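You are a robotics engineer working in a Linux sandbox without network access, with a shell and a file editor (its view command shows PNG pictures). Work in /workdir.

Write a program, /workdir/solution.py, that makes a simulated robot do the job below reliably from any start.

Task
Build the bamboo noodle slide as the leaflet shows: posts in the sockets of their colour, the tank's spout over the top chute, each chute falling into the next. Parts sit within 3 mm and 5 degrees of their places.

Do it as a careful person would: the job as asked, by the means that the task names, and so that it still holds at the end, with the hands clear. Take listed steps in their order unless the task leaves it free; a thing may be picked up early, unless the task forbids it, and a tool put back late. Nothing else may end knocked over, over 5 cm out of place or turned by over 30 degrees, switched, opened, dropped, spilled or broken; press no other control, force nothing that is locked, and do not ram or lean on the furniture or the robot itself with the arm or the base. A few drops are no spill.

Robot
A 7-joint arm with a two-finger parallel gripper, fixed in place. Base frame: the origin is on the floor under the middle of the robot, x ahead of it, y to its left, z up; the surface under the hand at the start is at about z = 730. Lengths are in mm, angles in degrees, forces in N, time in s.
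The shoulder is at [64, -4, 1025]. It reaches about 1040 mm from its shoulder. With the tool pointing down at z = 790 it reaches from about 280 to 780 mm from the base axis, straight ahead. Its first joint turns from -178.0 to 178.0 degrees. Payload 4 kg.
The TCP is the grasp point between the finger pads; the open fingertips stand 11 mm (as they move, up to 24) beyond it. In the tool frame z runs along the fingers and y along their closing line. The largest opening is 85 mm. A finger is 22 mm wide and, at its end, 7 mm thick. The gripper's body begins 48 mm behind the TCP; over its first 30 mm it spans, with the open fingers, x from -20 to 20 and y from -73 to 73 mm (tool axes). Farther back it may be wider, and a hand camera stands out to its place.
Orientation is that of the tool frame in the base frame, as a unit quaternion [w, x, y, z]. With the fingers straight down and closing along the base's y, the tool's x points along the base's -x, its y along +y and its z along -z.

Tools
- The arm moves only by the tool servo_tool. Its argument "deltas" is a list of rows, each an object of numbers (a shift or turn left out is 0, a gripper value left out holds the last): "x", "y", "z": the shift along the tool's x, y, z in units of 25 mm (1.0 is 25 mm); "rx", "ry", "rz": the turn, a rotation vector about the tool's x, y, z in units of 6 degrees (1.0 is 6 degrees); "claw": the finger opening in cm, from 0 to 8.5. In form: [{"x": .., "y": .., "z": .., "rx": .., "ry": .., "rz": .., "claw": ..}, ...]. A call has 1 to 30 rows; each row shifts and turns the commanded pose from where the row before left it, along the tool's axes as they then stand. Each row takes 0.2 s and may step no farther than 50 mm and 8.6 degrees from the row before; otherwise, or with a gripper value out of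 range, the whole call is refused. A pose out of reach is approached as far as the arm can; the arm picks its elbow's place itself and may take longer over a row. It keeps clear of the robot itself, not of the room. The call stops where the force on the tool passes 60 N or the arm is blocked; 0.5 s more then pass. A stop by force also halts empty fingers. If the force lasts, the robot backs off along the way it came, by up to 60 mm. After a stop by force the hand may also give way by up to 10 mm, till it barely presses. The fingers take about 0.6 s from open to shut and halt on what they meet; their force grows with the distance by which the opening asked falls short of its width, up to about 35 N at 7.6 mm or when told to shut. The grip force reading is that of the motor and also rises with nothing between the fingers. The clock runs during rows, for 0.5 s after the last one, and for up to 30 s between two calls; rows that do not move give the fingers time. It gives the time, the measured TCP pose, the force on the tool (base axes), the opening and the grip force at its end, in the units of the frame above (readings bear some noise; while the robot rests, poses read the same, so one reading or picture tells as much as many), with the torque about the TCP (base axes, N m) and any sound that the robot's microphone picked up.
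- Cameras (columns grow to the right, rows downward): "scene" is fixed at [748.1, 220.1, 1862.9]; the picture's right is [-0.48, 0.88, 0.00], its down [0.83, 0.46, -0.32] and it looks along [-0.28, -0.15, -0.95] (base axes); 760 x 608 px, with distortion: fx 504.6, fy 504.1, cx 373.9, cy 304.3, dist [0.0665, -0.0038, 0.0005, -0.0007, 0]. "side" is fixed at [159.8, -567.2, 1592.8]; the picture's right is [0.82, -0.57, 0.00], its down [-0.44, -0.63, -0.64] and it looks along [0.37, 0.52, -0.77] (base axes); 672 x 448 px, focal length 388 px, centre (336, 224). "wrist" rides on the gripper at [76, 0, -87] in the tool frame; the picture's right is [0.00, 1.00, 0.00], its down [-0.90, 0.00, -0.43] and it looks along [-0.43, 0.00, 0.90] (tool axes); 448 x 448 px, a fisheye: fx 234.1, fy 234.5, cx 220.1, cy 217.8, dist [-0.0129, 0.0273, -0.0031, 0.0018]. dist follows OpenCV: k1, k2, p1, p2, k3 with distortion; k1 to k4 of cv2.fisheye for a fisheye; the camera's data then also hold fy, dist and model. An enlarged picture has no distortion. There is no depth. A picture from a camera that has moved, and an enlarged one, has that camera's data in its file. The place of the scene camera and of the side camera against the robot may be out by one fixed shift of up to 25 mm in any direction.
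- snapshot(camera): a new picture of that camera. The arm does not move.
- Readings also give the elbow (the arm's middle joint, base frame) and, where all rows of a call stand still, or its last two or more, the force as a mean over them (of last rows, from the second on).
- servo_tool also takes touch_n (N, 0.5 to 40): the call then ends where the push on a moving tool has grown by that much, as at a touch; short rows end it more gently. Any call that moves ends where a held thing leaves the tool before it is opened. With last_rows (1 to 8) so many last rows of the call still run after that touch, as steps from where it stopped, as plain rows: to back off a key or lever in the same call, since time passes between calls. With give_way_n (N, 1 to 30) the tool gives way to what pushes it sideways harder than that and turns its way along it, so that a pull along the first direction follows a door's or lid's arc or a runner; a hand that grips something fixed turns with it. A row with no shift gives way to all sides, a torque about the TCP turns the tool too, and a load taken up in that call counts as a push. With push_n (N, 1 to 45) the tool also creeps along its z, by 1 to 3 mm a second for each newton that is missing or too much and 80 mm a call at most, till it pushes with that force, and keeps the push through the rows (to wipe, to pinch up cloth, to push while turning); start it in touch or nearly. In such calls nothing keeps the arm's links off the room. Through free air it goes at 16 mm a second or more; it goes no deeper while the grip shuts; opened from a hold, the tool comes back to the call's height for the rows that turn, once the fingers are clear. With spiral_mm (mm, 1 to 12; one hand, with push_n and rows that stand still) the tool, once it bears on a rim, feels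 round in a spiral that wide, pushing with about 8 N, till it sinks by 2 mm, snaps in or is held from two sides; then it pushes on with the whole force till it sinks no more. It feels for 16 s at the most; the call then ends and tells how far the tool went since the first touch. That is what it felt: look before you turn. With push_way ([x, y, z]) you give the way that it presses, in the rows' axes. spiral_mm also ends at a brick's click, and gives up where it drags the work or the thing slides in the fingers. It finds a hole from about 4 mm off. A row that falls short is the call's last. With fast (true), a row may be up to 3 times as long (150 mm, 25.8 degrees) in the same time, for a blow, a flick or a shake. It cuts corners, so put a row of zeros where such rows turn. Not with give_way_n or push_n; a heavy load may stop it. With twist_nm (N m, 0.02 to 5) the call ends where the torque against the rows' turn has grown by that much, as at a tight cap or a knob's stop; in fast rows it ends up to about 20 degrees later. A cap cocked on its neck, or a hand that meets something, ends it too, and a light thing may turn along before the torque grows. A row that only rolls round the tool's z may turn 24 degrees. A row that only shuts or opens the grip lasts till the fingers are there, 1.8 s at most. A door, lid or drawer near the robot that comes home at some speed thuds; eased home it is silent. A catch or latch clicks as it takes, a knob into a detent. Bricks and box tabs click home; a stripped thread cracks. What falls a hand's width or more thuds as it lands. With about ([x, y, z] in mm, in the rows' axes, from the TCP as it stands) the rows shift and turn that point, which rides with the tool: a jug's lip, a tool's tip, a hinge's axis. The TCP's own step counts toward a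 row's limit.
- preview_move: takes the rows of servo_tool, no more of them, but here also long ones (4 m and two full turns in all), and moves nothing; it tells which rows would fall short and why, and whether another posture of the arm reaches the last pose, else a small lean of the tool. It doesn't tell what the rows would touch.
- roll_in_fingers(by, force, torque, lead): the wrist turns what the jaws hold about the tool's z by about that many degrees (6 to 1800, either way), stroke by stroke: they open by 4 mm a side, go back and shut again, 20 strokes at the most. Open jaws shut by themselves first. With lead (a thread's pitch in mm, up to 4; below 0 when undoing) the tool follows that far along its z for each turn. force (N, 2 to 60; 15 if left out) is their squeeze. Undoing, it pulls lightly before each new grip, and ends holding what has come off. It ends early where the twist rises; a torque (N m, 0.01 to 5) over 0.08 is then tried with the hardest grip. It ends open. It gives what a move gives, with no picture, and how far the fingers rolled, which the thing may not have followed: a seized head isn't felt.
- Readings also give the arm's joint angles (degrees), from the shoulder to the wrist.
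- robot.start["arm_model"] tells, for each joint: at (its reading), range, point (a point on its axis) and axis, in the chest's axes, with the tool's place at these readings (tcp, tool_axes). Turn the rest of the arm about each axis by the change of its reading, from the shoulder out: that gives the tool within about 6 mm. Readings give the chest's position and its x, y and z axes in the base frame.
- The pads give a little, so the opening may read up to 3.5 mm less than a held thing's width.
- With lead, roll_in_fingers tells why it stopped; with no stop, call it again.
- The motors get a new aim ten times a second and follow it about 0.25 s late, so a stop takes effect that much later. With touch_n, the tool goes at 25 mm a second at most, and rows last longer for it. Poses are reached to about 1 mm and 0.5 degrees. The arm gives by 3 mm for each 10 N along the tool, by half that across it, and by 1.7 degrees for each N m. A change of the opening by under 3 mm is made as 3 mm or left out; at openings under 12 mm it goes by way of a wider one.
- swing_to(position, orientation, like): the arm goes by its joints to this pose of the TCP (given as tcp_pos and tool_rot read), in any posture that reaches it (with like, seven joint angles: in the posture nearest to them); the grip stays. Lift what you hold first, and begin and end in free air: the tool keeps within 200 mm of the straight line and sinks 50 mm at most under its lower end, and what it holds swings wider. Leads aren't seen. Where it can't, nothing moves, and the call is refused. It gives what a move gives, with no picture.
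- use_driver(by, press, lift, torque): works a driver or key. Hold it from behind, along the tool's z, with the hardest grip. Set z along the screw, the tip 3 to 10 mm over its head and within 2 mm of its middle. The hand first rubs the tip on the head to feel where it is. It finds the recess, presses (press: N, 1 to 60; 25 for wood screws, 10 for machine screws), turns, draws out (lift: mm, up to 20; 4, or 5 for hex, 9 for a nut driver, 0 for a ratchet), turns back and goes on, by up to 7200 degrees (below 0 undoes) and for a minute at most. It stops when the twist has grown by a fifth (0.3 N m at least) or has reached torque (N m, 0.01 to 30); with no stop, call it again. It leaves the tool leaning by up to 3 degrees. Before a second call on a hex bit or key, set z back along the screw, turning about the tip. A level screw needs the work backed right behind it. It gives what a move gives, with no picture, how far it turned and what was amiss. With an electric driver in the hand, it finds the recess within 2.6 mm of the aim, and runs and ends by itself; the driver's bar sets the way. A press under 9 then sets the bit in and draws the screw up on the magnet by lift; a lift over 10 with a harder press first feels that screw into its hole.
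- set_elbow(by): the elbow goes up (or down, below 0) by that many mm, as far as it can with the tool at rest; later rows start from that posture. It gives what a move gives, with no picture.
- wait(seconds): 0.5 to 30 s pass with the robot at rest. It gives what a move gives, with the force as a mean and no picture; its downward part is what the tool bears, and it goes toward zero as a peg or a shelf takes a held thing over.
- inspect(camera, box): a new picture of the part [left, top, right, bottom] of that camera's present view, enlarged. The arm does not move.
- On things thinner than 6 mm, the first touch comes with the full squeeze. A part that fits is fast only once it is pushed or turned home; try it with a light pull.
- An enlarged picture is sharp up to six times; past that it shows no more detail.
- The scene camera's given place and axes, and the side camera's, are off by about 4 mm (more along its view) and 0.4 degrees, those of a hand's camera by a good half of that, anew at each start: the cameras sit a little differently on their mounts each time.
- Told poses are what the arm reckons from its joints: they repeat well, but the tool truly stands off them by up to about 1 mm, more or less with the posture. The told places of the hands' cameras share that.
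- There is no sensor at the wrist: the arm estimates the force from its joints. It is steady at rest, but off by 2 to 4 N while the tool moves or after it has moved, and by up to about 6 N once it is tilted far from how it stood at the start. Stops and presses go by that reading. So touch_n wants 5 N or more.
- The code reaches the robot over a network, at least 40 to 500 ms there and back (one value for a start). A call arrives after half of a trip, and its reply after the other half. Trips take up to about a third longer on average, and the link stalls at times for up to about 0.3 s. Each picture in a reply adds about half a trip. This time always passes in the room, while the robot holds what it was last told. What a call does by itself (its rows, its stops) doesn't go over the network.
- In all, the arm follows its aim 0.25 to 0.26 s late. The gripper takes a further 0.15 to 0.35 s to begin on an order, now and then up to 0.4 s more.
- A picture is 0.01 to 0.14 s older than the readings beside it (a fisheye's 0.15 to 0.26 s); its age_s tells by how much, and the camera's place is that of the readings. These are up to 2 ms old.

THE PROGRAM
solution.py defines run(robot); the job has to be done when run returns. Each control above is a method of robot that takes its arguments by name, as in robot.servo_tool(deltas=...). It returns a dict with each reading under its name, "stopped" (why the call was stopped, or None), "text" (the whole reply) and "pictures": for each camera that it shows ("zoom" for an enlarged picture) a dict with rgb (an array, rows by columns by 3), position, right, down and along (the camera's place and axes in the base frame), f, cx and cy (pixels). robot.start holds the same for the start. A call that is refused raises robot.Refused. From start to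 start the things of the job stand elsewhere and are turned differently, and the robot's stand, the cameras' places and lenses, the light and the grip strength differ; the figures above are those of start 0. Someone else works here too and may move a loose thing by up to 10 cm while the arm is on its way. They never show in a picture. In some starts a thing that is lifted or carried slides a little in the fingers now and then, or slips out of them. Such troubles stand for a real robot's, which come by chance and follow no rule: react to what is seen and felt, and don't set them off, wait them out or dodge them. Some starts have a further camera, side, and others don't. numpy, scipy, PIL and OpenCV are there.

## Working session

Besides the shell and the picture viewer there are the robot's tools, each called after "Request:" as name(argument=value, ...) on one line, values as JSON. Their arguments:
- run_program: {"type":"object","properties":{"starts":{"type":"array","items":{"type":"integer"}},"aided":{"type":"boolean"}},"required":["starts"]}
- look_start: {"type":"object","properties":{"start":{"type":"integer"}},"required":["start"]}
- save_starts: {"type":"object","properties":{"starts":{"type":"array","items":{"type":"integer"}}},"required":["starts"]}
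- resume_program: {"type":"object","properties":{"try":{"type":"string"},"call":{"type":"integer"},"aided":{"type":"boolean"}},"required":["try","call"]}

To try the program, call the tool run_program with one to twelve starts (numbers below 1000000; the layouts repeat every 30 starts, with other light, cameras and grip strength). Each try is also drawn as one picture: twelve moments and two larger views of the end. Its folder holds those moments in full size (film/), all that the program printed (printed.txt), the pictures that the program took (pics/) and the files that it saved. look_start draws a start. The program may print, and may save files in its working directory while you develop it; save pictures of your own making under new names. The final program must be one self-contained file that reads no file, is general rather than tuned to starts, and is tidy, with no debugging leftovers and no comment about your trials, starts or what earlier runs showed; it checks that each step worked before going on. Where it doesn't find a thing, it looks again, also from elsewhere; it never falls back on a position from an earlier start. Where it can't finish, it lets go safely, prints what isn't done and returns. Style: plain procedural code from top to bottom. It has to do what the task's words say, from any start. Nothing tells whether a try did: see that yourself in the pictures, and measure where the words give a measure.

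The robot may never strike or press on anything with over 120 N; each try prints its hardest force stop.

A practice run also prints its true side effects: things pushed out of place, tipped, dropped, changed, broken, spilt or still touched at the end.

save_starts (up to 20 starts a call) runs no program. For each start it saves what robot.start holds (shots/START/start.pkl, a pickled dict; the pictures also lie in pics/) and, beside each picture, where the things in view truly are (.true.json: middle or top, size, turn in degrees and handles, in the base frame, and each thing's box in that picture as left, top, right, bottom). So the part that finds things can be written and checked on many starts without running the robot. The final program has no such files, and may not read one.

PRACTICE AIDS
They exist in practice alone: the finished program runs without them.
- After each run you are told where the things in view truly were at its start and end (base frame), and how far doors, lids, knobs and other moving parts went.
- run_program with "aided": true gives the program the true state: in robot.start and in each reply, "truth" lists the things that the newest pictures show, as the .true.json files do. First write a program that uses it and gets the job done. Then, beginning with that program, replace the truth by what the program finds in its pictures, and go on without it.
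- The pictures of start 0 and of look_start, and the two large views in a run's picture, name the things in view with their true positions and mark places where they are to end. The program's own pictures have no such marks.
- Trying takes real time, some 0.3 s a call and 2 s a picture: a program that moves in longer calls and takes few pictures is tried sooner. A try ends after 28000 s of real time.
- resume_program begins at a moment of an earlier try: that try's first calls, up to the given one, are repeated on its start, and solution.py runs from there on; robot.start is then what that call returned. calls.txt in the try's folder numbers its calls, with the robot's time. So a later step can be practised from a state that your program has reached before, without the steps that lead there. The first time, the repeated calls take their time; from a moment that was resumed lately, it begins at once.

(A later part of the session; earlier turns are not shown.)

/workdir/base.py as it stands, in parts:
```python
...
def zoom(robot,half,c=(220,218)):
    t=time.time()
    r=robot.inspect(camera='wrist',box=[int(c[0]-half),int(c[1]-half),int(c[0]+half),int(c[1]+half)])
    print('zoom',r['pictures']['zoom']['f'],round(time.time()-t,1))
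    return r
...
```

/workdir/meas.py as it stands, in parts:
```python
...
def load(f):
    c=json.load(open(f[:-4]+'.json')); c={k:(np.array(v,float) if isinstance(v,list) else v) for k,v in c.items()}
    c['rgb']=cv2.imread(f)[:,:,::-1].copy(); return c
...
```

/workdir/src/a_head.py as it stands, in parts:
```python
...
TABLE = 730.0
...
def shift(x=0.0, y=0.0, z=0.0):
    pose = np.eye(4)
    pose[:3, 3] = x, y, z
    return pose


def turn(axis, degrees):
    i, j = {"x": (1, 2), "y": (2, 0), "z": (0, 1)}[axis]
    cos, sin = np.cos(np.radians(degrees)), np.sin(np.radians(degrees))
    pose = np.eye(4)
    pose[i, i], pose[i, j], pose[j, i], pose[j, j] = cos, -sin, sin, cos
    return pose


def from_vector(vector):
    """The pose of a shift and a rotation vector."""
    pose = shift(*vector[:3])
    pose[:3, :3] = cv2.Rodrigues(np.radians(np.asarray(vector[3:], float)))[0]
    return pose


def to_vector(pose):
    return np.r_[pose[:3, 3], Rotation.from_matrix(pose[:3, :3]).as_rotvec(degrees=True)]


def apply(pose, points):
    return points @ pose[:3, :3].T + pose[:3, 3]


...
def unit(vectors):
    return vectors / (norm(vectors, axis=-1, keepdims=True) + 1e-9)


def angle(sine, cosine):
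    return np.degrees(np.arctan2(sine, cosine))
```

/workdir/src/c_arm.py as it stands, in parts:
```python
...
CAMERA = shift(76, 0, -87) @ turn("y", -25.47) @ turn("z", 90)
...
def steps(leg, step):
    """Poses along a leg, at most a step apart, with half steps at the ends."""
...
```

View /workdir/pics/m1.png

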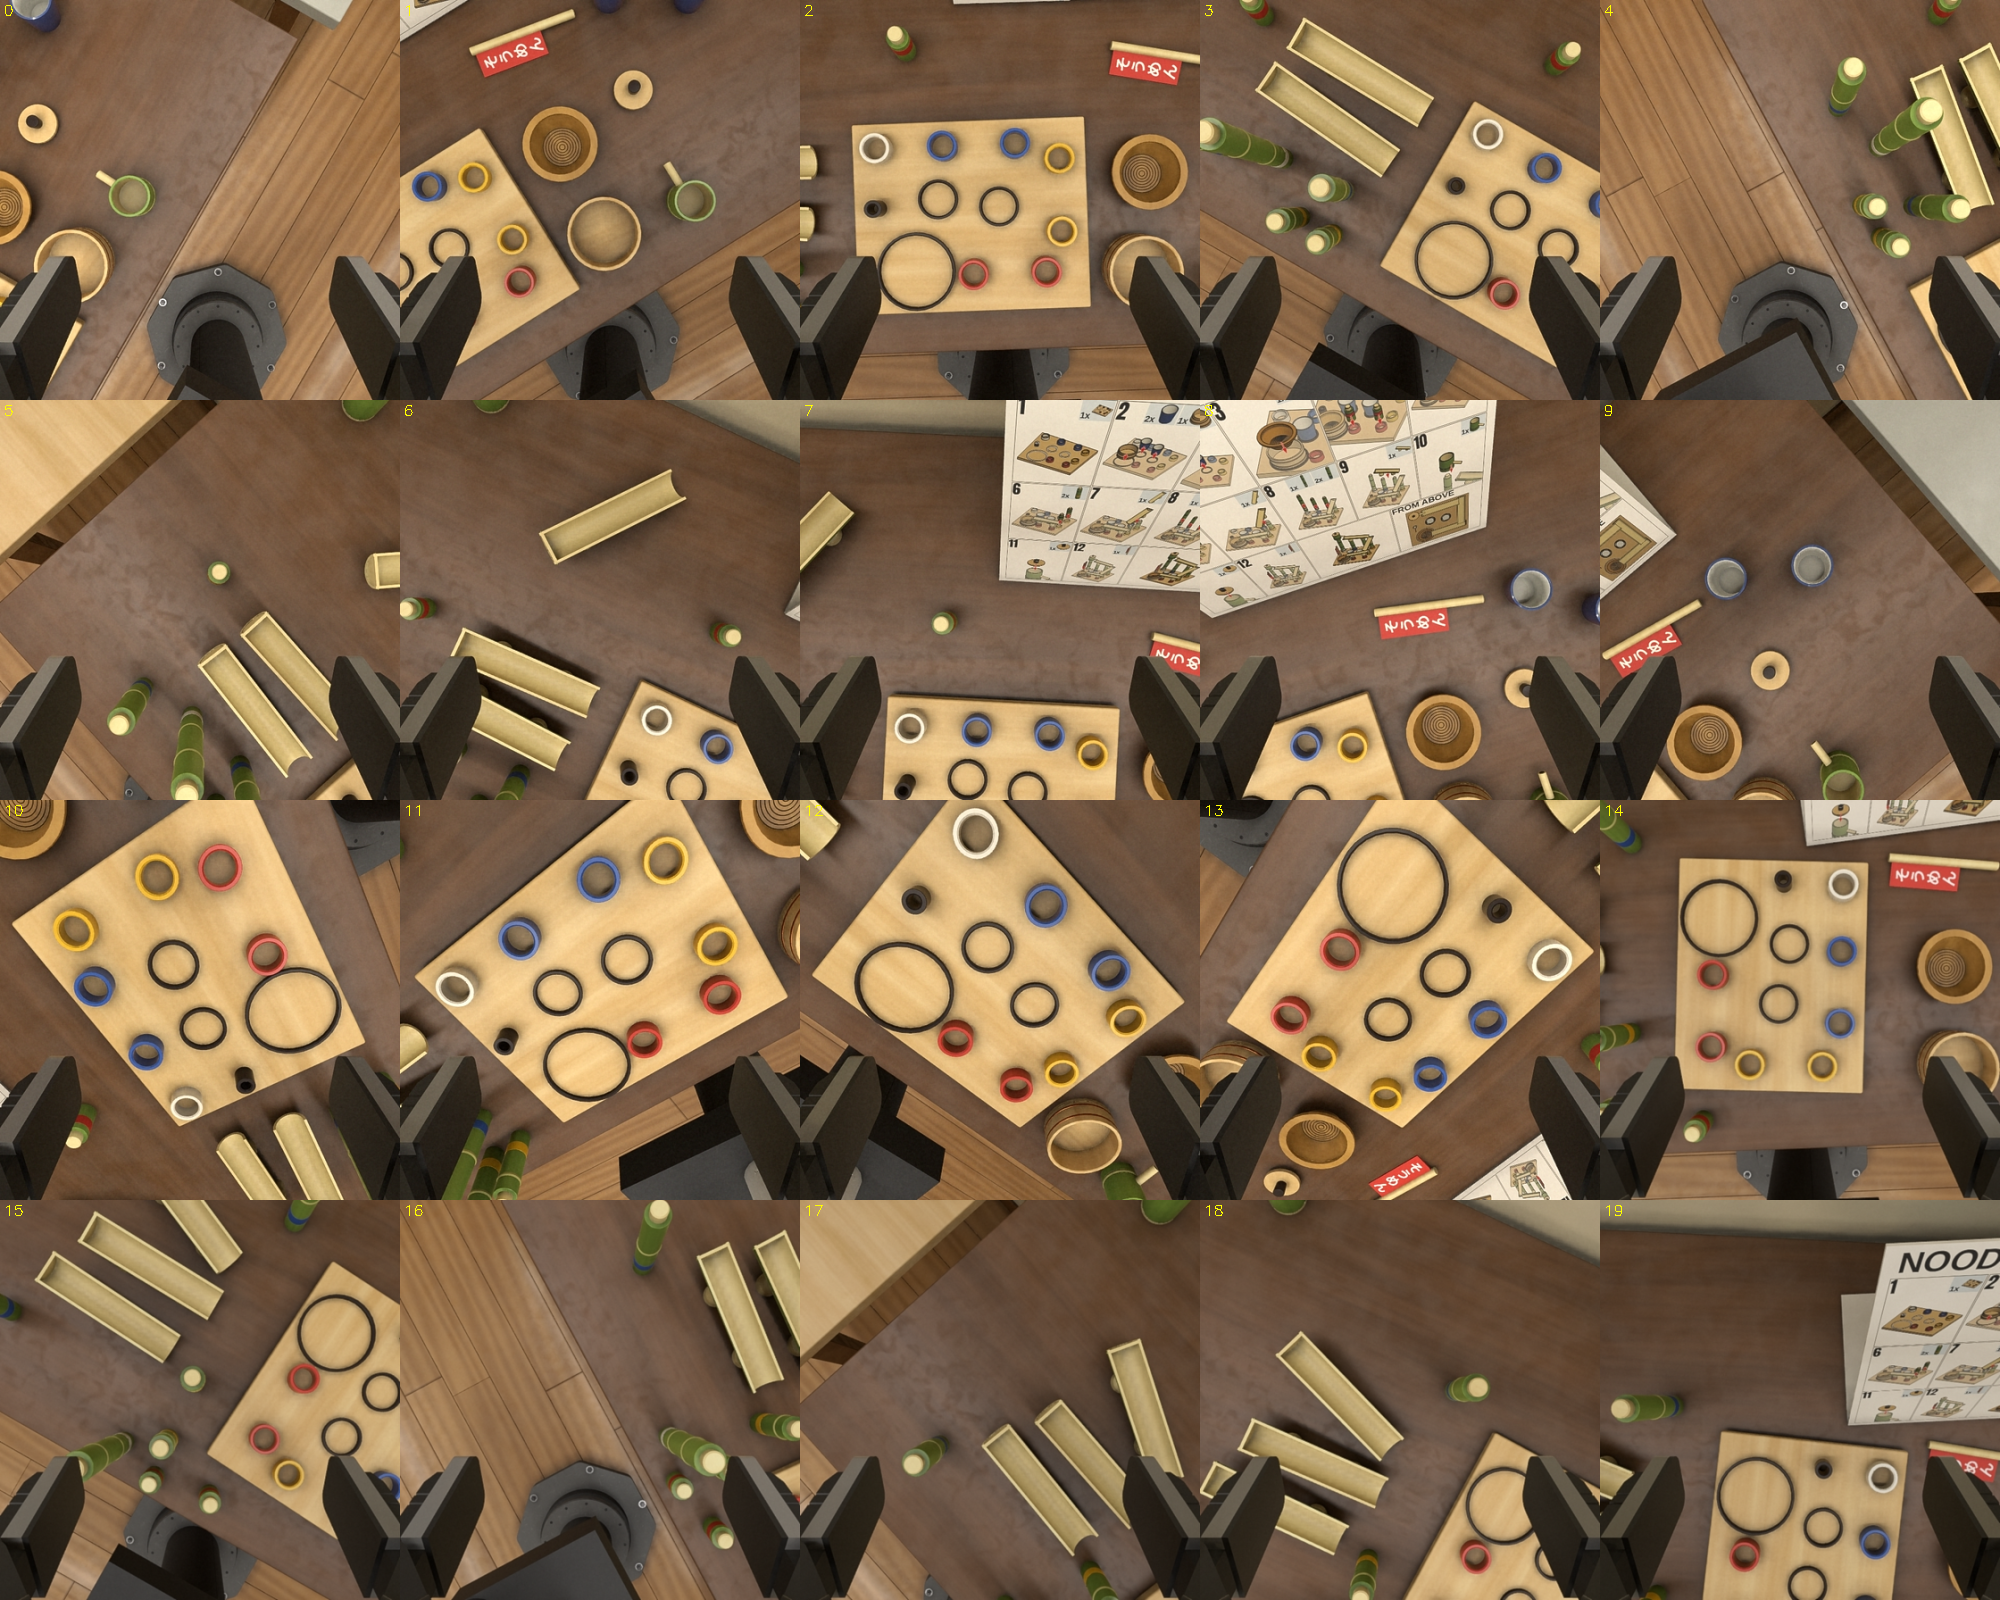

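```bash
cd /workdir && cat > src/b_models.py <<'EOF'
# ---------------------------------------------------------------- models of the parts and the hand

COLOURS = {
    "table": (110, 80, 68), "wood": (238, 198, 132), "pale": (245, 220, 155), "green": (112, 142, 58),
    "red": (205, 70, 58), "yellow": (235, 178, 48), "blue": (72, 95, 170), "white": (232, 222, 202),
    "black": (52, 44, 42), "orange": (220, 155, 80), "lining": (190, 165, 105), "china": (190, 180, 165),
    "wicker": (150, 100, 35), "staves": (205, 155, 95),
}
# The posts by their colour: the height of the shoulder under the peg, and the sockets on the board.
POSTS = {"red": (45, [(102, -80), (2, -80)]), "yellow": (95, [(125, 75), (125, -25)]),
         "blue": (145, [(-35, 98), (65, 98)]), "white": (200, [(-127, 98)])}
CUP_RINGS, TUB_RING, FLAG_SOCKET = [(-45, 25), (40, 12)], (-79, -75), (-130, 15)
BOARD_TOP, PEG = 20, 12
CHUTE_RIM = shift(z=45.6) @ turn("y", 6)


def lathe(profile, pose=np.eye(4), sectors=28, arc=360):
    """Faces turned from (radius, height, colour up to the next point), listed up the outside."""
    around = np.radians(np.linspace(0, arc, sectors + 1))
    rings = [apply(pose, np.c_[r * np.cos(around), r * np.sin(around), np.full(sectors + 1, z)])
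             for r, z, *_ in profile]
    return [(np.array([low[k], low[k + 1], high[k + 1], high[k]]), point[2])
            for point, low, high in zip(profile, rings, rings[1:]) for k in range(sectors)]


def block(low, high, colour, pose=np.eye(4)):
    corners = apply(pose, np.array([[x, y, z] for x in (low[0], high[0]) for y in (low[1], high[1])
                                    for z in (low[2], high[2])], float))
    sides = [0, 1, 3, 2], [4, 6, 7, 5], [0, 4, 5, 1], [2, 3, 7, 6], [0, 2, 6, 4], [1, 5, 7, 3]
    return [(corners[side], colour) for side in sides]


def rod(radius, length, colour, pose):
    return lathe([(0, 0, colour), (radius, 0, colour), (radius, length, colour), (0, length)], pose, 16)


def board_faces():
    faces = block((-165, -135, 0), (165, 135, BOARD_TOP), "wood")
    for colour, (_, sockets) in POSTS.items():
        wall = [(20.2, 0, colour), (20.2, 17.5, colour), (16.9, 17.5, colour), (15.4, 16, colour), (15.4, 0)]
        for socket in sockets:
            faces += lathe(wall, shift(*socket, BOARD_TOP))
    for ring, radius in zip([*CUP_RINGS, TUB_RING], (25.7, 25.7, 52.6)):
        bead = [(radius + out, z, "black") for out, z in ((2.3, 0), (2.3, 3.3), (1, 4.7), (-1, 4.7), (-2.3, 3.3), (-2.3, 0))]
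        faces += lathe(bead, shift(*ring, BOARD_TOP), 36)
    return faces + lathe([(12, 0, "black"), (12, 24, "black"), (6.5, 24, "black"), (6.5, 0)], shift(*FLAG_SOCKET, BOARD_TOP))


def post_faces(colour):
    shoulder = POSTS[colour][0]
    profile = [(0, 0, "green"), (15, 0, "green"), (15, 21, colour), (15, 35, "green")]
    for node in range(75, shoulder - 10, 75):
        profile += [(15, node - 1.2, "pale"), (16, node, "pale"), (15, node + 1.2, "green")]
    return lathe(profile + [(15, shoulder, "green"), (10, shoulder, "pale"), (10, shoulder + PEG - 1.2, "pale"),
                            (8.8, shoulder + PEG, "pale"), (0, shoulder + PEG)])


def chute_faces():
    """The open end lies toward +x, and the feet stand on z = 0."""
    along = CHUTE_RIM @ turn("y", 90) @ turn("z", -90)
    pipe = [(19, -100, "pale"), (23, -100, "green"), (23, 0, "green"), (23, 100, "pale"), (19, 100, "lining"),
            (19, 0, "lining"), (19, -100)]
    end_wall = [(0, -99, "pale"), (19, -99, "pale"), (19, -95, "lining"), (0, -95)]
    faces = lathe(pipe, along, 14, 180) + lathe(end_wall, along, 14, 180)
    for low, high in ((-100, 19), (100, 23)), ((-100, -23), (100, -19)), ((-99, -19), (-95, 19)):
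        faces += block((*low, -0.1), (*high, 0), "pale", CHUTE_RIM)[-1:]
    for x, height in (-50, 32), (50, 22):
        faces += lathe([(0, 0, "lining"), (17, 0, "lining"), (17, height)], shift(x), 20)
    return faces


def faces_of(kind):
    """The faces of a kind of thing, upright, with the middle of its underside at the origin."""
    if kind in POSTS:
        return post_faces(kind)
    if kind == "board":
        return board_faces()
    if kind == "chute":
        return chute_faces()
    if kind == "cup":
        return lathe([(0, 0, "blue"), (22.3, 0, "blue"), (28, 48, "blue"), (25, 48, "china"), (20, 5, "china"), (0, 5)])
    if kind == "tub":
        return lathe([(0, 0, "staves"), (49.3, 0, "staves"), (49.3, 42, "wood"), (45.4, 42, "staves"),
                      (45.4, 5, "staves"), (0, 5)], sectors=36)
    if kind == "sieve":
        return lathe([(0, 0, "orange"), (30, 0, "orange"), (44, 28, "orange"), (52, 28, "orange"), (52, 32, "orange"),
                      (42, 32, "wicker"), (28, 2.5, "wicker"), (0, 2.5)], sectors=36)
    if kind == "tank":
        return lathe([(0, 0, "green"), (26.7, 0, "green"), (26.7, 14.8, "pale"), (27.4, 16, "pale"), (26.7, 17.2, "green"),
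                      (26.7, 60, "green"), (23, 60, "lining"), (23, 20, "lining"), (0, 20)]
                     ) + rod(5, 36, "pale", shift(25, 0, 27) @ turn("y", 93))
    if kind == "lid":
        return lathe([(0, 0, "wood"), (22.4, 0, "wood"), (22.4, 6, "wood"), (28, 6, "wood"), (28, 12, "wood"),
                      (8.8, 12, "black"), (8.8, 28, "black"), (0, 28)])
    if kind == "flag":
        return rod(6, 160, "pale", np.eye(4)) + block((5, -0.5, 55), (39, 0.5, 152), "red")
    return block((0, -210, 0), (2, 210, 300), "white", turn("y", 25))  # the leaflet, leaning back


def features(rgb):
    """Brightness and two hues on a log scale, so that steps in them don't depend on the light."""
    mix = np.array([[0.2, 0.2, 0.2], [1, -1, 0], [0.4, 0.4, -0.8]], np.float32)
    return np.log(np.asarray(rgb, np.float32) + 12) @ mix.T


def surface(faces):
    quads = np.array([quad for quad, _ in faces])
    normals = unit(np.cross(quads[:, 2] - quads[:, 0], quads[:, 3] - quads[:, 1]))
    return SimpleNamespace(quads=quads, normals=normals, colours=np.array([COLOURS[name] for _, name in faces], float))


@lru_cache(None)
def model(kind):
    """A surface with points along its edges, for the pictures, and points all over it, for clearance."""
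    shape = surface(faces_of(kind))
    edges, cloud = {}, []
    for face, quad in enumerate(shape.quads):
        for ends in zip(quad.round(3), np.roll(quad, -1, 0).round(3)):
            edges.setdefault(tuple(sorted(map(tuple, ends))), []).append(face)
        a, b, c, d = quad
        across = np.linspace(0, 1, 2 + int(max(norm(b - a), norm(c - d)) / 9))[:, None, None]
        up = np.linspace(0, 1, 2 + int(norm(d - a) / 9))[:, None]
        cloud.append(((a + across * (b - a)) * (1 - up) + (d + across * (c - d)) * up).reshape(-1, 3))
    samples = []
    for ends, (first, *others) in edges.items():
        start, run = np.array(ends[0]), np.subtract(ends[1], ends[0])
        second = others[0] if others else first
        crisp = (not others or shape.normals[first] @ shape.normals[second] < 0.85
                 or (shape.colours[first] != shape.colours[second]).any())
        count = int(np.ceil(norm(run) / 6))
        samples += [(start + run * (k + 0.5) / count, unit(run), (first, second), crisp) for k in range(count)]
    shape.points, shape.tangents, shape.sides, shape.crisp = map(np.array, zip(*samples))
    cloud = np.vstack(cloud)
    shape.cloud = cloud[np.unique((cloud / 3).round(), axis=0, return_index=True)[1]]
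    shape.low, shape.high = cloud.min(0), cloud.max(0)
    shape.middle, shape.radius = (shape.low + shape.high) / 2, norm(shape.high - shape.low) / 2
    return shape


def fingertip(gap):
    """How far the fingertips stand beyond the TCP."""
    return np.sqrt(57.5 ** 2 - (gap / 2 - 5.5) ** 2) - 33


def hand_boxes(gap):
    """The low and high corners of boxes round the hand, in the tool frame; the fingers come first."""
    side, tip = gap / 2, fingertip(gap)
    finger = [((-11, side, tip - 38), (11, side + 7.5, tip)), ((-11, side + 7, tip - 38), (11, side + 13, tip - 6)),
              ((-14, side, tip - 45), (14, side + 20, tip - 30)), ((-19.5, side, tip - 62), (19.5, side + 31, tip - 42))]
    finger += [((x0, -y1, z0), (x1, -y0, z1)) for (x0, y0, z0), (x1, y1, z1) in finger]
    links = 63 + gap / 8.5
    return np.array(finger + [
        ((-19.5, -links, -95), (19.5, links, -48)), ((-32, -43, -110), (32, 43, -78)),
        ((-40, -28, -310), (40, 28, -95)), ((-28, -40, -310), (28, 40, -95)), ((-55, -18, -122), (-30, 18, -85)),
        ((30, -17, -125), (102, 17, -76)), ((30, -46, -170), (82, 46, -138))])


EOF
cat > src/d_vision.py <<'EOF'
# ---------------------------------------------------------------- fitting the models to pictures

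ON_TABLE = np.array([20, 20, 0.01, 0.001, 0.001, 20])  # how freely a thing at rest may shift and turn
STEP = 1.5  # px to either side of an edge at which its colours are read


def thing(kind, pose):
    return SimpleNamespace(kind=kind, pose=pose, goal=None, score=0.0)


def middle(part):
    return apply(part.pose, model(part.kind).middle)


def as_view(picture, tool, gap):
    told = shift(*picture["position"])
    left, _, right = np.linalg.svd(np.c_[picture["right"], picture["down"], picture["along"]])
    told[:3, :3] = left @ right
    fingers = [face for low, high in hand_boxes(gap)[:8] for face in block(low - 2, high + 2, "black", tool)]
    return SimpleNamespace(image=features(cv2.GaussianBlur(picture["rgb"].astype(np.float32), (0, 0), 0.6)),
                           told=told, f=picture["f"], centre=np.array([picture["cx"], picture["cy"]]) - 0.5,
                           fingers=surface(fingers))


def project(view, local):
    return local[..., :2] / np.maximum(local[..., 2:], 1) * view.f + view.centre


def in_picture(view, pixels, margin=0):
    return ((pixels > margin) & (pixels < np.array(view.image.shape[1::-1]) - 1 - margin)).all(-1)


def sample(image, pixels):
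    return cv2.remap(image, pixels.astype(np.float32), None, cv2.INTER_LINEAR, borderMode=cv2.BORDER_REPLICATE)


def cast(view, eye, shapes, pixels):
    """What the pixels should show, given (surface, pose) pairs: depth, colour and the pair's number."""
    low, high = pixels.min(0), pixels.max(0)
    found = []
    for number, (shape, pose) in enumerate(shapes):
        local = inv(eye) @ pose
        quads, normals = apply(local, shape.quads), shape.normals @ local[:3, :3].T
        offsets, flat = (quads[:, 0] * normals).sum(1), project(view, quads)
        keep = (offsets < 0) & (quads[..., 2].min(1) > 5) & (flat.min(1) < high).all(1) & (flat.max(1) > low).all(1)
        light = 0.7 + 0.3 * shape.normals[keep] @ pose[2, :3]
        found.append((flat[keep], normals[keep], offsets[keep], shape.colours[keep] * light[:, None],
                      np.full(keep.sum(), number)))
    flat, normals, offsets, colours, numbers = map(np.concatenate, zip(*found))
    (left, top), (right, bottom), (u, v) = flat.min(1).T, flat.max(1).T, pixels.T[..., None]
    ray, face = np.nonzero((u >= left) & (u <= right) & (v >= top) & (v <= bottom))
    corners = flat[face] - pixels[ray, None]
    after = np.roll(corners, -1, 1)
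    inside = (corners[..., 0] * after[..., 1] - corners[..., 1] * after[..., 0] < 1e-6).all(1)
    ray, face = ray[inside], face[inside]
    reach = offsets[face] / (((pixels[ray] - view.centre) / view.f * normals[face, :2]).sum(1) + normals[face, 2])
    order = np.argsort(-reach)
    ray, face = ray[order], face[order]
    depth, colour, number = np.full(len(pixels), 1e4), np.tile(COLOURS["table"], (len(pixels), 1)), np.full(len(pixels), -1)
    depth[ray], colour[ray], number[ray] = reach[order], colours[face], numbers[face]
    return depth, colour, number


def outline(cell, part, view):
    """The part's edges that the view should show: points, normals in the picture and colour steps."""
    shape, eye = model(part.kind), view.told @ cell.mount
    local = inv(eye) @ part.pose
    points, normals = apply(local, shape.points), shape.normals @ local[:3, :3].T
    facing = (normals[shape.sides] * points[:, None]).sum(2) < 0
    keep = facing.any(1) & (shape.crisp | ~facing.all(1)) & (points[:, 2] > 20) & in_picture(view, project(view, points), 4)
    if keep.sum() < 4:
        return None
    points, pixels = points[keep], project(view, points[keep])
    run = unit(project(view, points + 0.1 * shape.tangents[keep] @ local[:3, :3].T) - pixels)
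    across = np.c_[run[:, 1], -run[:, 0]]
    shapes, way = [(view.fingers, np.eye(4)), (shape, part.pose)], unit(middle(part) - eye[:3, 3])
    for other in cell.things:
        offset = middle(other) - eye[:3, 3]
        if other is not part and norm(np.cross(offset, way)) < model(other.kind).radius + 1.5 * shape.radius:
            shapes.append((model(other.kind), other.pose))
    depth, colour, number = cast(view, eye, shapes, np.vstack([pixels + STEP * across, pixels - STEP * across, pixels]))
    depth, colour, number = depth.reshape(3, -1), features(colour).reshape(3, -1, 3), number.reshape(3, -1)
    change = colour[0] - colour[1]
    keep = (depth[2] > points[:, 2] - 2) & (number != 0).all(0) & (number[:2] == 1).any(0) & (norm(change, axis=1) > 0.1)
    if keep.sum() < 4:
        return None
    return SimpleNamespace(points=apply(eye, points[keep]), pixels=pixels[keep], across=across[keep], change=change[keep])


def match(view, edges, reach):
    """Look across each edge for its colour step: how many px off it lies, and how like it is."""
    offsets = np.arange(-np.ceil(reach) - STEP - 0.5, np.ceil(reach) + STEP + 0.6, 0.5)
    colours = sample(view.image, edges.pixels[:, None] + offsets[:, None] * edges.across[:, None])
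    lag = int(4 * STEP)
    change, offsets = colours[:, lag:] - colours[:, :-lag], offsets[:-lag] + STEP
    size = norm(edges.change, axis=1)[:, None]
    response = (change * edges.change[:, None]).sum(2) / size
    likeness = np.clip(response / (0.4 * size + 0.04), 0, 1) * np.clip(2.5 * response / (norm(change, axis=2) + 1e-6) - 1, 0, 1)
    before, here, after = response[:, :-2], response[:, 1:-1], response[:, 2:]
    likeness = likeness[:, 1:-1] * (here >= before) * (here > after)
    peak = offsets[1:-1] + 0.25 * np.clip((before - after) / np.minimum(before - 2 * here + after, -1e-6), -1, 1)
    best = np.arange(len(size)), np.argmax(likeness * (1 + here / size).clip(1, 2) * np.exp(-0.5 * (peak / reach) ** 2), 1)
    return peak[best], likeness[best]


def sensitivity(view, eye, points, across, frame):
    """How many px each edge point moves across its edge for shifts and turns in the frame."""
    local = apply(inv(eye), points)
    slope = np.c_[across, -(across * local[:, :2]).sum(1) / local[:, 2]] * view.f / local[:, 2:]
    slope = slope @ eye[:3, :3].T @ frame[:3, :3]
    return np.c_[slope, np.radians(np.cross(apply(inv(frame), points), slope))]


def fit(cell, part, views, spread=ON_TABLE, frame=None, doubt=6.0, mount_spread=np.full(6, 1e-4)):
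    """Move the part's model onto its edges in the views, from up to about doubt mm off.

    The spreads say how freely the part, in the frame, and the camera on its mount may shift and
    turn. The part's score becomes the share of its edges that are found where they should be.
    """
    if frame is None:
        frame = shift(*middle(part))
    stiffness, total = 1 / np.r_[spread, mount_spread] ** 2, np.zeros(12)
    for narrowing in (1, 0.6, 0.3, 0.1, 0):
        seen = []
        for view in views:
            edges, eye = outline(cell, part, view), view.told @ cell.mount
            if edges:
                reach = 1.5 + narrowing * doubt * view.f / norm(middle(part) - eye[:3, 3])
                slopes = [sensitivity(view, eye, edges.points, edges.across, axes) for axes in (frame, eye)]
                seen.append((*match(view, edges, reach), np.c_[slopes[0], -slopes[1]], np.full(len(edges.points), reach)))
        if not seen:
            part.score = part.edges = 0
            return 0
        offsets, likeness, slopes, reach = map(np.concatenate, zip(*seen))
        change = np.zeros(12)
        for softness in (0.8, 0.6, 0.4, 0.3, 0.3, 0.3):
            weights = likeness / (1 + ((offsets - slopes @ change) / (softness * reach)) ** 2) / reach ** 2
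            change = np.linalg.solve(slopes.T * weights @ slopes + np.diag(stiffness),
                                     slopes.T * weights @ offsets - stiffness * total)
        total += change
        part.pose = frame @ from_vector(change[:6]) @ inv(frame) @ part.pose
        cell.mount = cell.mount @ from_vector(change[6:])
    part.edges = len(offsets)
    part.score = (likeness * np.exp(-0.5 * ((offsets - slopes @ change) / 1.3) ** 2)).sum() / (part.edges + 10)
    return part.score


EOF
cat > off.py <<'EOF'
import glob,json,sys,time,pickle,os
exec(''.join(open(f).read() for f in sorted(glob.glob('/workdir/src/[a-z]_*.py'))))
np.set_printoptions(precision=2,suppress=True,linewidth=200)
def loadv(f,gap=85):
    c=json.load(open(f[:-4]+'.json')); c['rgb']=cv2.imread(f)[:,:,::-1].copy()
    v=as_view(c,np.eye(4),gap); v=as_view(c,v.told@inv(CAMERA),gap); v.rgb=c['rgb']; v.file=f; return v
KIND={'noodle slide board':'board','short bamboo post':'red','medium bamboo post':'yellow','long bamboo post':'blue','tank bamboo post':'white','bamboo chute':'chute','bamboo water tank':'tank','tank lid':'lid','catch tub':'tub','bamboo sieve':'sieve','dipping cup':'cup'}
def truth(s):
    out=[]
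    for f in sorted(glob.glob(f'/workdir/shots/{s%30}/pics/*.true.json')):
        for t in json.load(open(f))['things']:
            if t['name'] not in KIND: continue
            k=KIND[t['name']]; P=shift(*t['centre'][:2],TABLE)@turn('z',t['yaw'])
            if k=='tank': P=P@shift(-17)
            if not any(o.kind==k and norm(o.pose[:3,3]-P[:3,3])<5 for o in out): out.append(thing(k,P))
    return out
def draw(cell,v,parts,s=2):
    im=cv2.resize(v.rgb[:,:,::-1],None,fx=s,fy=s,interpolation=cv2.INTER_CUBIC)
    for p in parts:
        e=outline(cell,p,v)
        if not e: continue
        o,l=match(v,e,1.5); g=l*np.exp(-0.5*(o/1.3)**2)
        for u,q in zip(e.pixels,g): cv2.circle(im,tuple(np.round((u+0.5)*s-0.5).astype(int).tolist()),1,(255,255,0) if q>0.5 else (255,0,255),-1)
    return im
def sheet(ims,cols,f='pics/m1.png'):
    ims=list(ims); ims+= [0*ims[0]]*(-len(ims)%cols)
    cv2.imwrite('/workdir/'+f,np.vstack([np.hstack(ims[i:i+cols]) for i in range(0,len(ims),cols)]))
def yaw(P): return angle(P[1,0],P[0,0])
EOF
cat > t_fit.py <<'EOF'
from off import *
for s in (13,0,2,7):
    V=[loadv(f) for f in sorted(glob.glob(f'runs/012_start{s}/pics/*zoom.png'))]
    cell=SimpleNamespace(mount=np.eye(4),things=truth(s))
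    b=cell.things[0]; t=time.time(); P=b.pose
    fit(cell,b,V,doubt=8,mount_spread=np.array([4,4,4,.4,.4,.4])); fit(cell,b,V,doubt=2,mount_spread=np.array([4,4,4,.4,.4,.4]))
    print(s,b.score,b.edges,to_vector(inv(P)@b.pose),to_vector(cell.mount),time.time()-t)
    for p in cell.things[1:]:
        P=p.pose; t=time.time(); fit(cell,p,V); print('  ',p.kind,round(p.score,2),p.edges,p.pose[:3,3]-P[:3,3],round(yaw(p.pose)-yaw(P),1),round(time.time()-t,2))
    if s==13: sheet([draw(cell,V[i],cell.things) for i in (1,3,9,11)],2)
EOF
python3 t_fit.py
```

```text
13 0.7460201121656183 11636 [ 0.6   0.25 -0.   -0.   -0.    0.08] [-2.36 -0.31  2.32  0.06 -0.13  0.15] 5.471287250518799
   red 0.8 654 [ 0.44 -0.06  0.  ] 5.5 0.13
   red 0.77 399 [-0.57 -0.34 -0.  ] -1.8 0.07
   yellow 0.67 491 [-0.39 -0.69 -0.  ] -1.7 0.17
   yellow 0.64 436 [-0.24 -0.38  0.  ] 4.4 0.15
   blue 0.75 392 [-0.13 -0.47 -0.  ] 7.0 0.15
   blue 0.63 548 [ 0.12 -0.58  0.  ] -8.1 0.18
   white 0.71 576 [-0.44  0.12 -0.  ] -1.9 0.15
   chute 0.89 1174 [-0.46 -1.82  0.  ] 0.4 0.25
   chute 0.87 1125 [-0.12 -1.14 -0.  ] -0.0 0.26
   chute 0.89 496 [ 0.93 -0.97 -0.  ] 0.4 0.08
   tank 0.63 493 [ 0.32 -1.18  0.  ] 0.3 0.13
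   lid 0.82 565 [ 0.78 -0.2  -0.  ] 0.9 0.09
   tub 0.78 779 [ 1.29 -0.59 -0.  ] -2.1 0.19
   sieve 0.84 1045 [ 0.46  0.11 -0.  ] -0.5 0.41
   cup 0.57 206 [0.88 0.34 0.  ] 0.7 0.1
0 0.7236424743365795 11400 [ 0.31  0.58 -0.    0.   -0.   -0.26] [-0.41 -1.01  0.33  0.33 -0.29 -0.07] 3.9606268405914307
   red 0.68 468 [ 1.15 -0.18 -0.  ] -0.1 0.09
   red 0.49 182 [0.92 1.51 0.  ] 2.0 0.03
   yellow 0.66 804 [ 0.47  0.27 -0.  ] 2.7 0.12
   yellow 0.67 329 [1.27 1.26 0.  ] -3.8 0.05
   blue 0.64 620 [ 0.08 -0.07 -0.  ] 2.8 0.12
   blue 0.63 283 [0.96 0.82 0.  ] -5.7 0.05
   white 0.65 527 [ 0.53 -0.17  0.  ] 15.1 0.13
   chute 0.86 487 [1.97 0.57 0.  ] 0.5 0.06
   chute 0.82 933 [0.94 1.07 0.  ] 0.3 0.14
   chute 0.85 997 [ 1.77 -0.26 -0.  ] 0.2 0.13
   tank 0.54 387 [-0.05 -1.24 -0.  ] -0.6 0.06
   lid 0.78 430 [-0.39 -1.06 -0.  ] 0.1 0.07
   tub 0.67 694 [ 0.27 -0.47 -0.  ] -1.6 0.13
   sieve 0.74 1038 [-0.02 -0.89 -0.  ] 1.0 0.16
   cup 0.58 496 [-0.26 -0.72 -0.  ] 0.5 0.08
2 0.7500499066919337 11790 [-1.44 -0.01 -0.   -0.    0.    0.03] [ 1.79  1.6  -4.6   0.21 -0.   -0.19] 3.7461228370666504
   red 0.69 416 [-0.35  1.47  0.  ] 0.6 0.08
   red 0.68 554 [-0.6   1.13  0.  ] 0.5 0.06
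   yellow 0.69 178 [-0.67  0.97 -0.  ] 3.8 0.05
   yellow 0.68 539 [-0.44  0.98  0.  ] 0.2 0.13
   blue 0.75 444 [-0.64  1.82  0.  ] 7.5 0.09
   blue 0.67 772 [-0.06  1.51  0.  ] 7.1 0.16
   white 0.67 323 [0.31 0.59 0.  ] -5.4 0.08
   chute 0.89 1170 [-0.66  0.08  0.  ] 0.4 0.21
   chute 0.92 293 [-2.24  1.01  0.  ] 0.3 0.05
   chute 0.88 708 [-2.12  1.55  0.  ] 0.5 0.11
   tank 0.56 302 [ 1.02  0.98 -0.  ] 0.2 0.06
   lid 0.85 618 [ 0.69  1.6  -0.  ] 1.1 0.08
   tub 0.73 662 [ 0.55  1.69 -0.  ] 1.4 0.13
   sieve 0.79 863 [ 1.01  1.15 -0.  ] -1.1 0.14
   cup 0.65 381 [1.3  1.68 0.  ] -2.4 0.04
7 0.7492210656971836 12131 [-0.56 -0.47  0.   -0.   -0.    0.39] [ 0.15 -1.08 -2.48 -0.   -0.31  0.05] 3.6919941902160645
   red 0.67 454 [-0.18  0.62  0.  ] 0.5 0.07
   red 0.7 637 [-0.36  0.35  0.  ] 0.2 0.11
   yellow 0.63 298 [0.04 0.86 0.  ] -8.8 0.1
   yellow 0.74 789 [-0.18  0.16  0.  ] 4.7 0.17
   blue 0.78 601 [0.22 0.12 0.  ] 1.5 0.09
   blue 0.69 395 [-0.46  0.    0.  ] 4.1 0.07
   white 0.66 328 [0.26 0.11 0.  ] -0.5 0.12
   chute 0.89 983 [ 0.11 -1.53  0.  ] -0.2 0.28
   chute 0.86 1143 [ 0.   -1.39  0.  ] -0.2 0.23
   chute 0.88 756 [-1.41 -1.26 -0.  ] 0.5 0.12
   tank 0.61 415 [ 0.31  0.47 -0.  ] -0.1 0.09
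   lid 0.84 441 [ 0.46 -0.13 -0.  ] 1.4 0.06
   tub 0.74 829 [ 1.01 -0.72 -0.  ] 0.7 0.13
   sieve 0.79 1020 [ 0.61  0.39 -0.  ] -1.4 0.16
   cup 0.58 337 [ 0.68  0.15 -0.  ] -3.7 0.04
```

View /workdir/pics/m1.png

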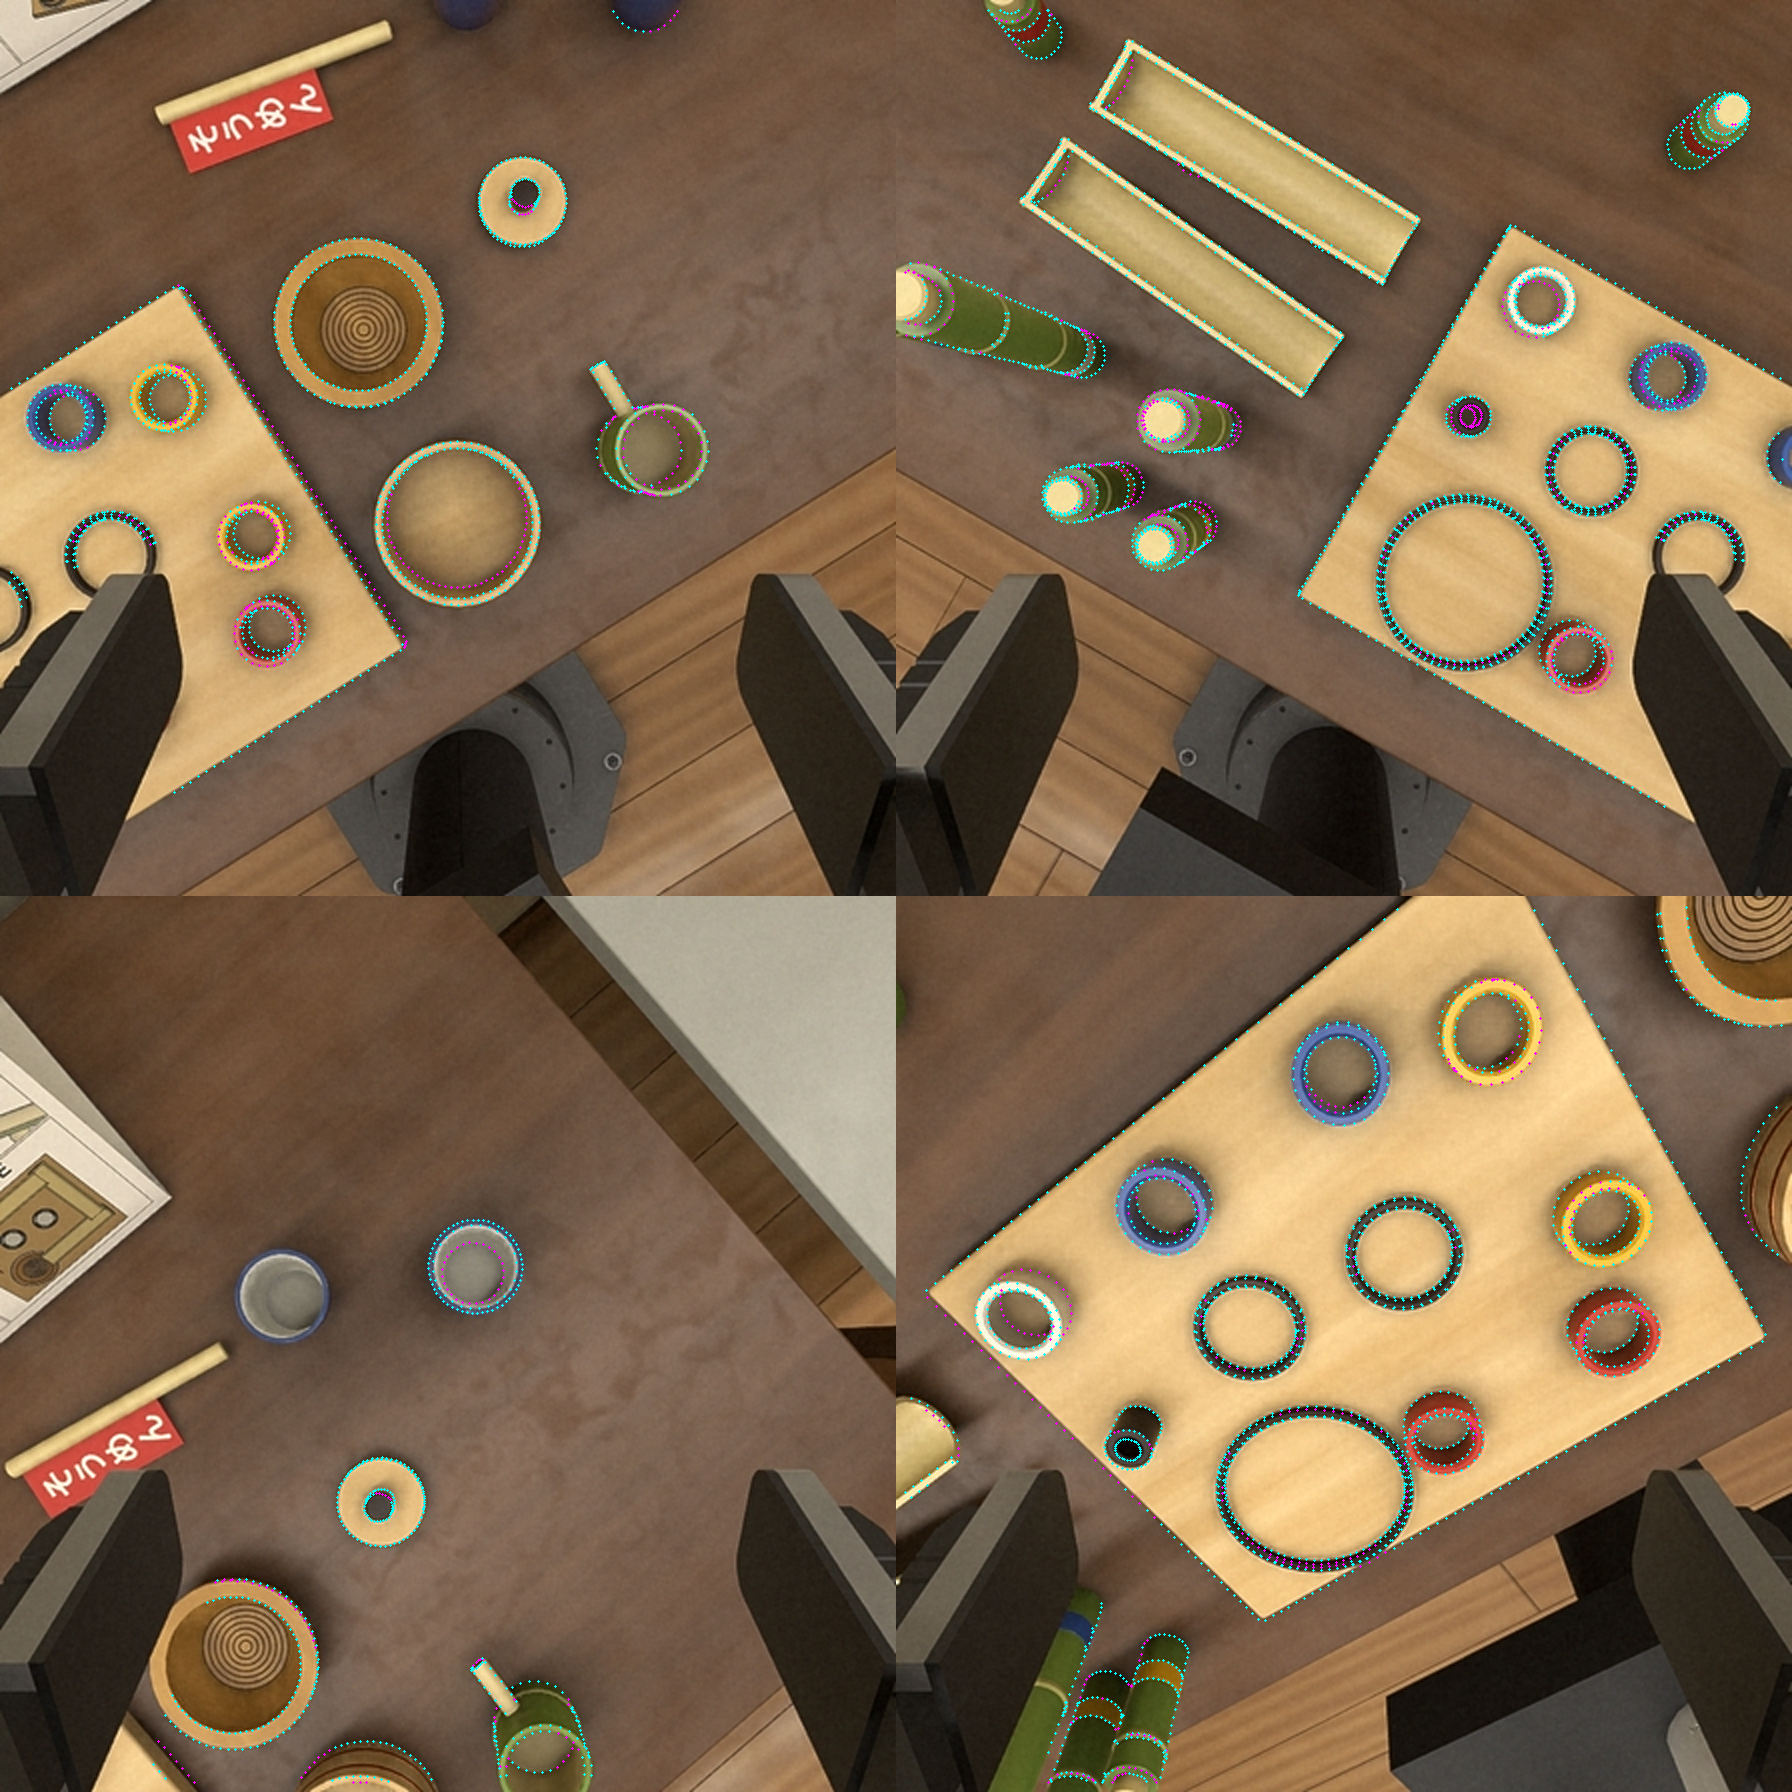

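```bash
cd /workdir && python3 - <<'EOF'
import re
s=open('src/d_vision.py').read()
s=s.replace('''    fingers = [face for low, high in hand_boxes(gap)[:8] for face in block(low - 2, high + 2, "black", tool)]
    return SimpleNamespace(image=features(cv2.GaussianBlur(picture["rgb"].astype(np.float32), (0, 0), 0.6)),
                           told=told, f=picture["f"], centre=np.array([picture["cx"], picture["cy"]]) - 0.5,
                           fingers=surface(fingers))
''','''    fingers = [face for low, high in hand_boxes(gap)[:8] for face in block(low - 2, high + 2, "black", tool)]
    return SimpleNamespace(image=features(cv2.GaussianBlur(picture["rgb"].astype(np.float32), (0, 0), 0.6)),
                           told=told, f=picture["f"], centre=np.array([picture["cx"], picture["cy"]]) - 0.5,
                           fingers=surface(fingers))
''')
open('src/d_vision.py','w').write(s)
EOF
cat > src/e_search.py <<'EOF'
# ---------------------------------------------------------------- finding things on the table

GRID = 3.0
CORNER, FAR_CORNER = np.array([150.0, -800.0]), np.array([1050.0, 850.0])
ROUND = (*POSTS, "cup", "tub", "sieve", "lid")


def resting(kind, pose):
    """The pose, lowered or raised onto the table."""
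    return shift(z=TABLE - apply(pose, model(kind).cloud)[:, 2].min()) @ pose


def rests(kind, fallen):
    """The ways in which a kind of thing may lie on the table."""
    if kind == "flag":
        return [turn("x", 90) @ turn("z", -8), turn("x", -90) @ turn("z", 8)]
    return [np.eye(4)]


def mosaic(cell, views, height):
    """The views laid together on a level plane, on which things of that height come out sharp."""
    x, y = np.meshgrid(*[np.arange(low, high, GRID, np.float32) for low, high in zip(CORNER, FAR_CORNER)])
    points = np.dstack([x, y, np.full_like(x, TABLE + height)])
    total, weights = features(COLOURS["table"]), 1
    for view in views:
        to_eye = inv(view.told @ cell.mount).astype(np.float32)
        free = np.pad(np.ones(np.array(view.image.shape[:2]) - 2, np.uint8), 1)
        for quad in project(view, apply(to_eye, view.fingers.quads)):
            cv2.fillConvexPoly(free, quad.astype(np.int32), 0)
        pixels = project(view, apply(to_eye, points))
        weight = sample(cv2.distanceTransform(free, cv2.DIST_L2, 3), pixels)[..., None] ** 2
        total, weights = total + weight * sample(view.image, pixels), weights + weight
    return total / weights


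def top_view(kind, pose):
    """A picture of the thing from above, its outline with a rim of table, and the height that shows most."""
    shape, half = model(kind), int(model(kind).radius / GRID) + 3
    view = SimpleNamespace(f=4000 / GRID, centre=np.zeros(2))
    eye = shift(z=TABLE + 4000) @ turn("x", 180)
    u, v = np.meshgrid(*[np.arange(-half, half + 1.0)] * 2)
    depth, colour, number = cast(view, eye, [(shape, pose)], np.c_[u.ravel(), -v.ravel()])
    picture = cv2.GaussianBlur(features(colour).reshape(*u.shape, 3), (0, 0), 0.7)
    mask = cv2.dilate((number == 0).reshape(u.shape).astype(np.float32), np.ones((5, 5)))
    return picture, mask, 4000 - np.percentile(depth[number == 0], 30)


def guesses(cell, kind, rest, views, count):
    """The poses at which the kind's top view fits the views best."""
    pose = resting(kind, shift(*-apply(rest, model(kind).middle)) @ rest)
    picture, mask, height = top_view(kind, pose)
    ground, half = mosaic(cell, views, height), len(mask) // 2
    yaws = [0] if kind in ROUND and abs(rest[2, 2]) > 0.99 else np.arange(0, 360, 15 if half < 25 else 7.5)
    scores = []
    for yaw in yaws:
        spin = cv2.getRotationMatrix2D((half, half), -float(yaw), 1)
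        pattern, weight = cv2.warpAffine(picture, spin, mask.shape), cv2.warpAffine(mask, spin, mask.shape)
        weight /= weight.sum()
        pattern -= np.tensordot(weight, pattern)
        energy = np.tensordot(weight, pattern ** 2).sum()
        shared = sum(cv2.filter2D(ground[..., k], -1, pattern[..., k] * weight) for k in range(3))
        variety = cv2.filter2D((ground ** 2).sum(2), -1, weight) - (cv2.filter2D(ground, -1, weight) ** 2).sum(2)
        scores.append(2 * shared / (energy + variety))
    best, which = np.max(scores, 0), np.argmax(scores, 0)
    rows, columns = np.nonzero(best == cv2.dilate(best, np.ones((11, 11))))
    poses = []
    for k in np.argsort(-best[rows, columns])[:count]:
        place = shift(*CORNER + GRID * np.array([columns[k], rows[k]])) @ turn("z", yaws[which[rows[k], columns[k]]])
        poses += [place @ turn("z", flip) @ pose for flip in ((0, 180) if len(yaws) > 1 else (0,))]
    return poses


EOF
cat > t_mos.py <<'EOF'
from off import *
ims=[]
for s in (13,0,2,7):
    V=[loadv(f) for f in sorted(glob.glob(f'runs/012_start{s}/pics/*zoom.png'))]
    cell=SimpleNamespace(mount=np.eye(4),things=truth(s))
    fit(cell,cell.things[0],V[10:],doubt=8,mount_spread=np.array([4,4,4,.4,.4,.4]))
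    for v in V: v.image=v.rgb.astype('f4')
    t=time.time(); m=mosaic(cell,V[:10],0); print(time.time()-t)
    ims.append(cv2.resize(np.clip(m,0,255).astype('u1')[::-1,:,::-1],None,fx=1.6,fy=1.6))
sheet(ims,4)
EOF
python3 t_mos.py
```

```text
0.12900018692016602
0.11753726005554199
0.08392667770385742
0.08614802360534668
```

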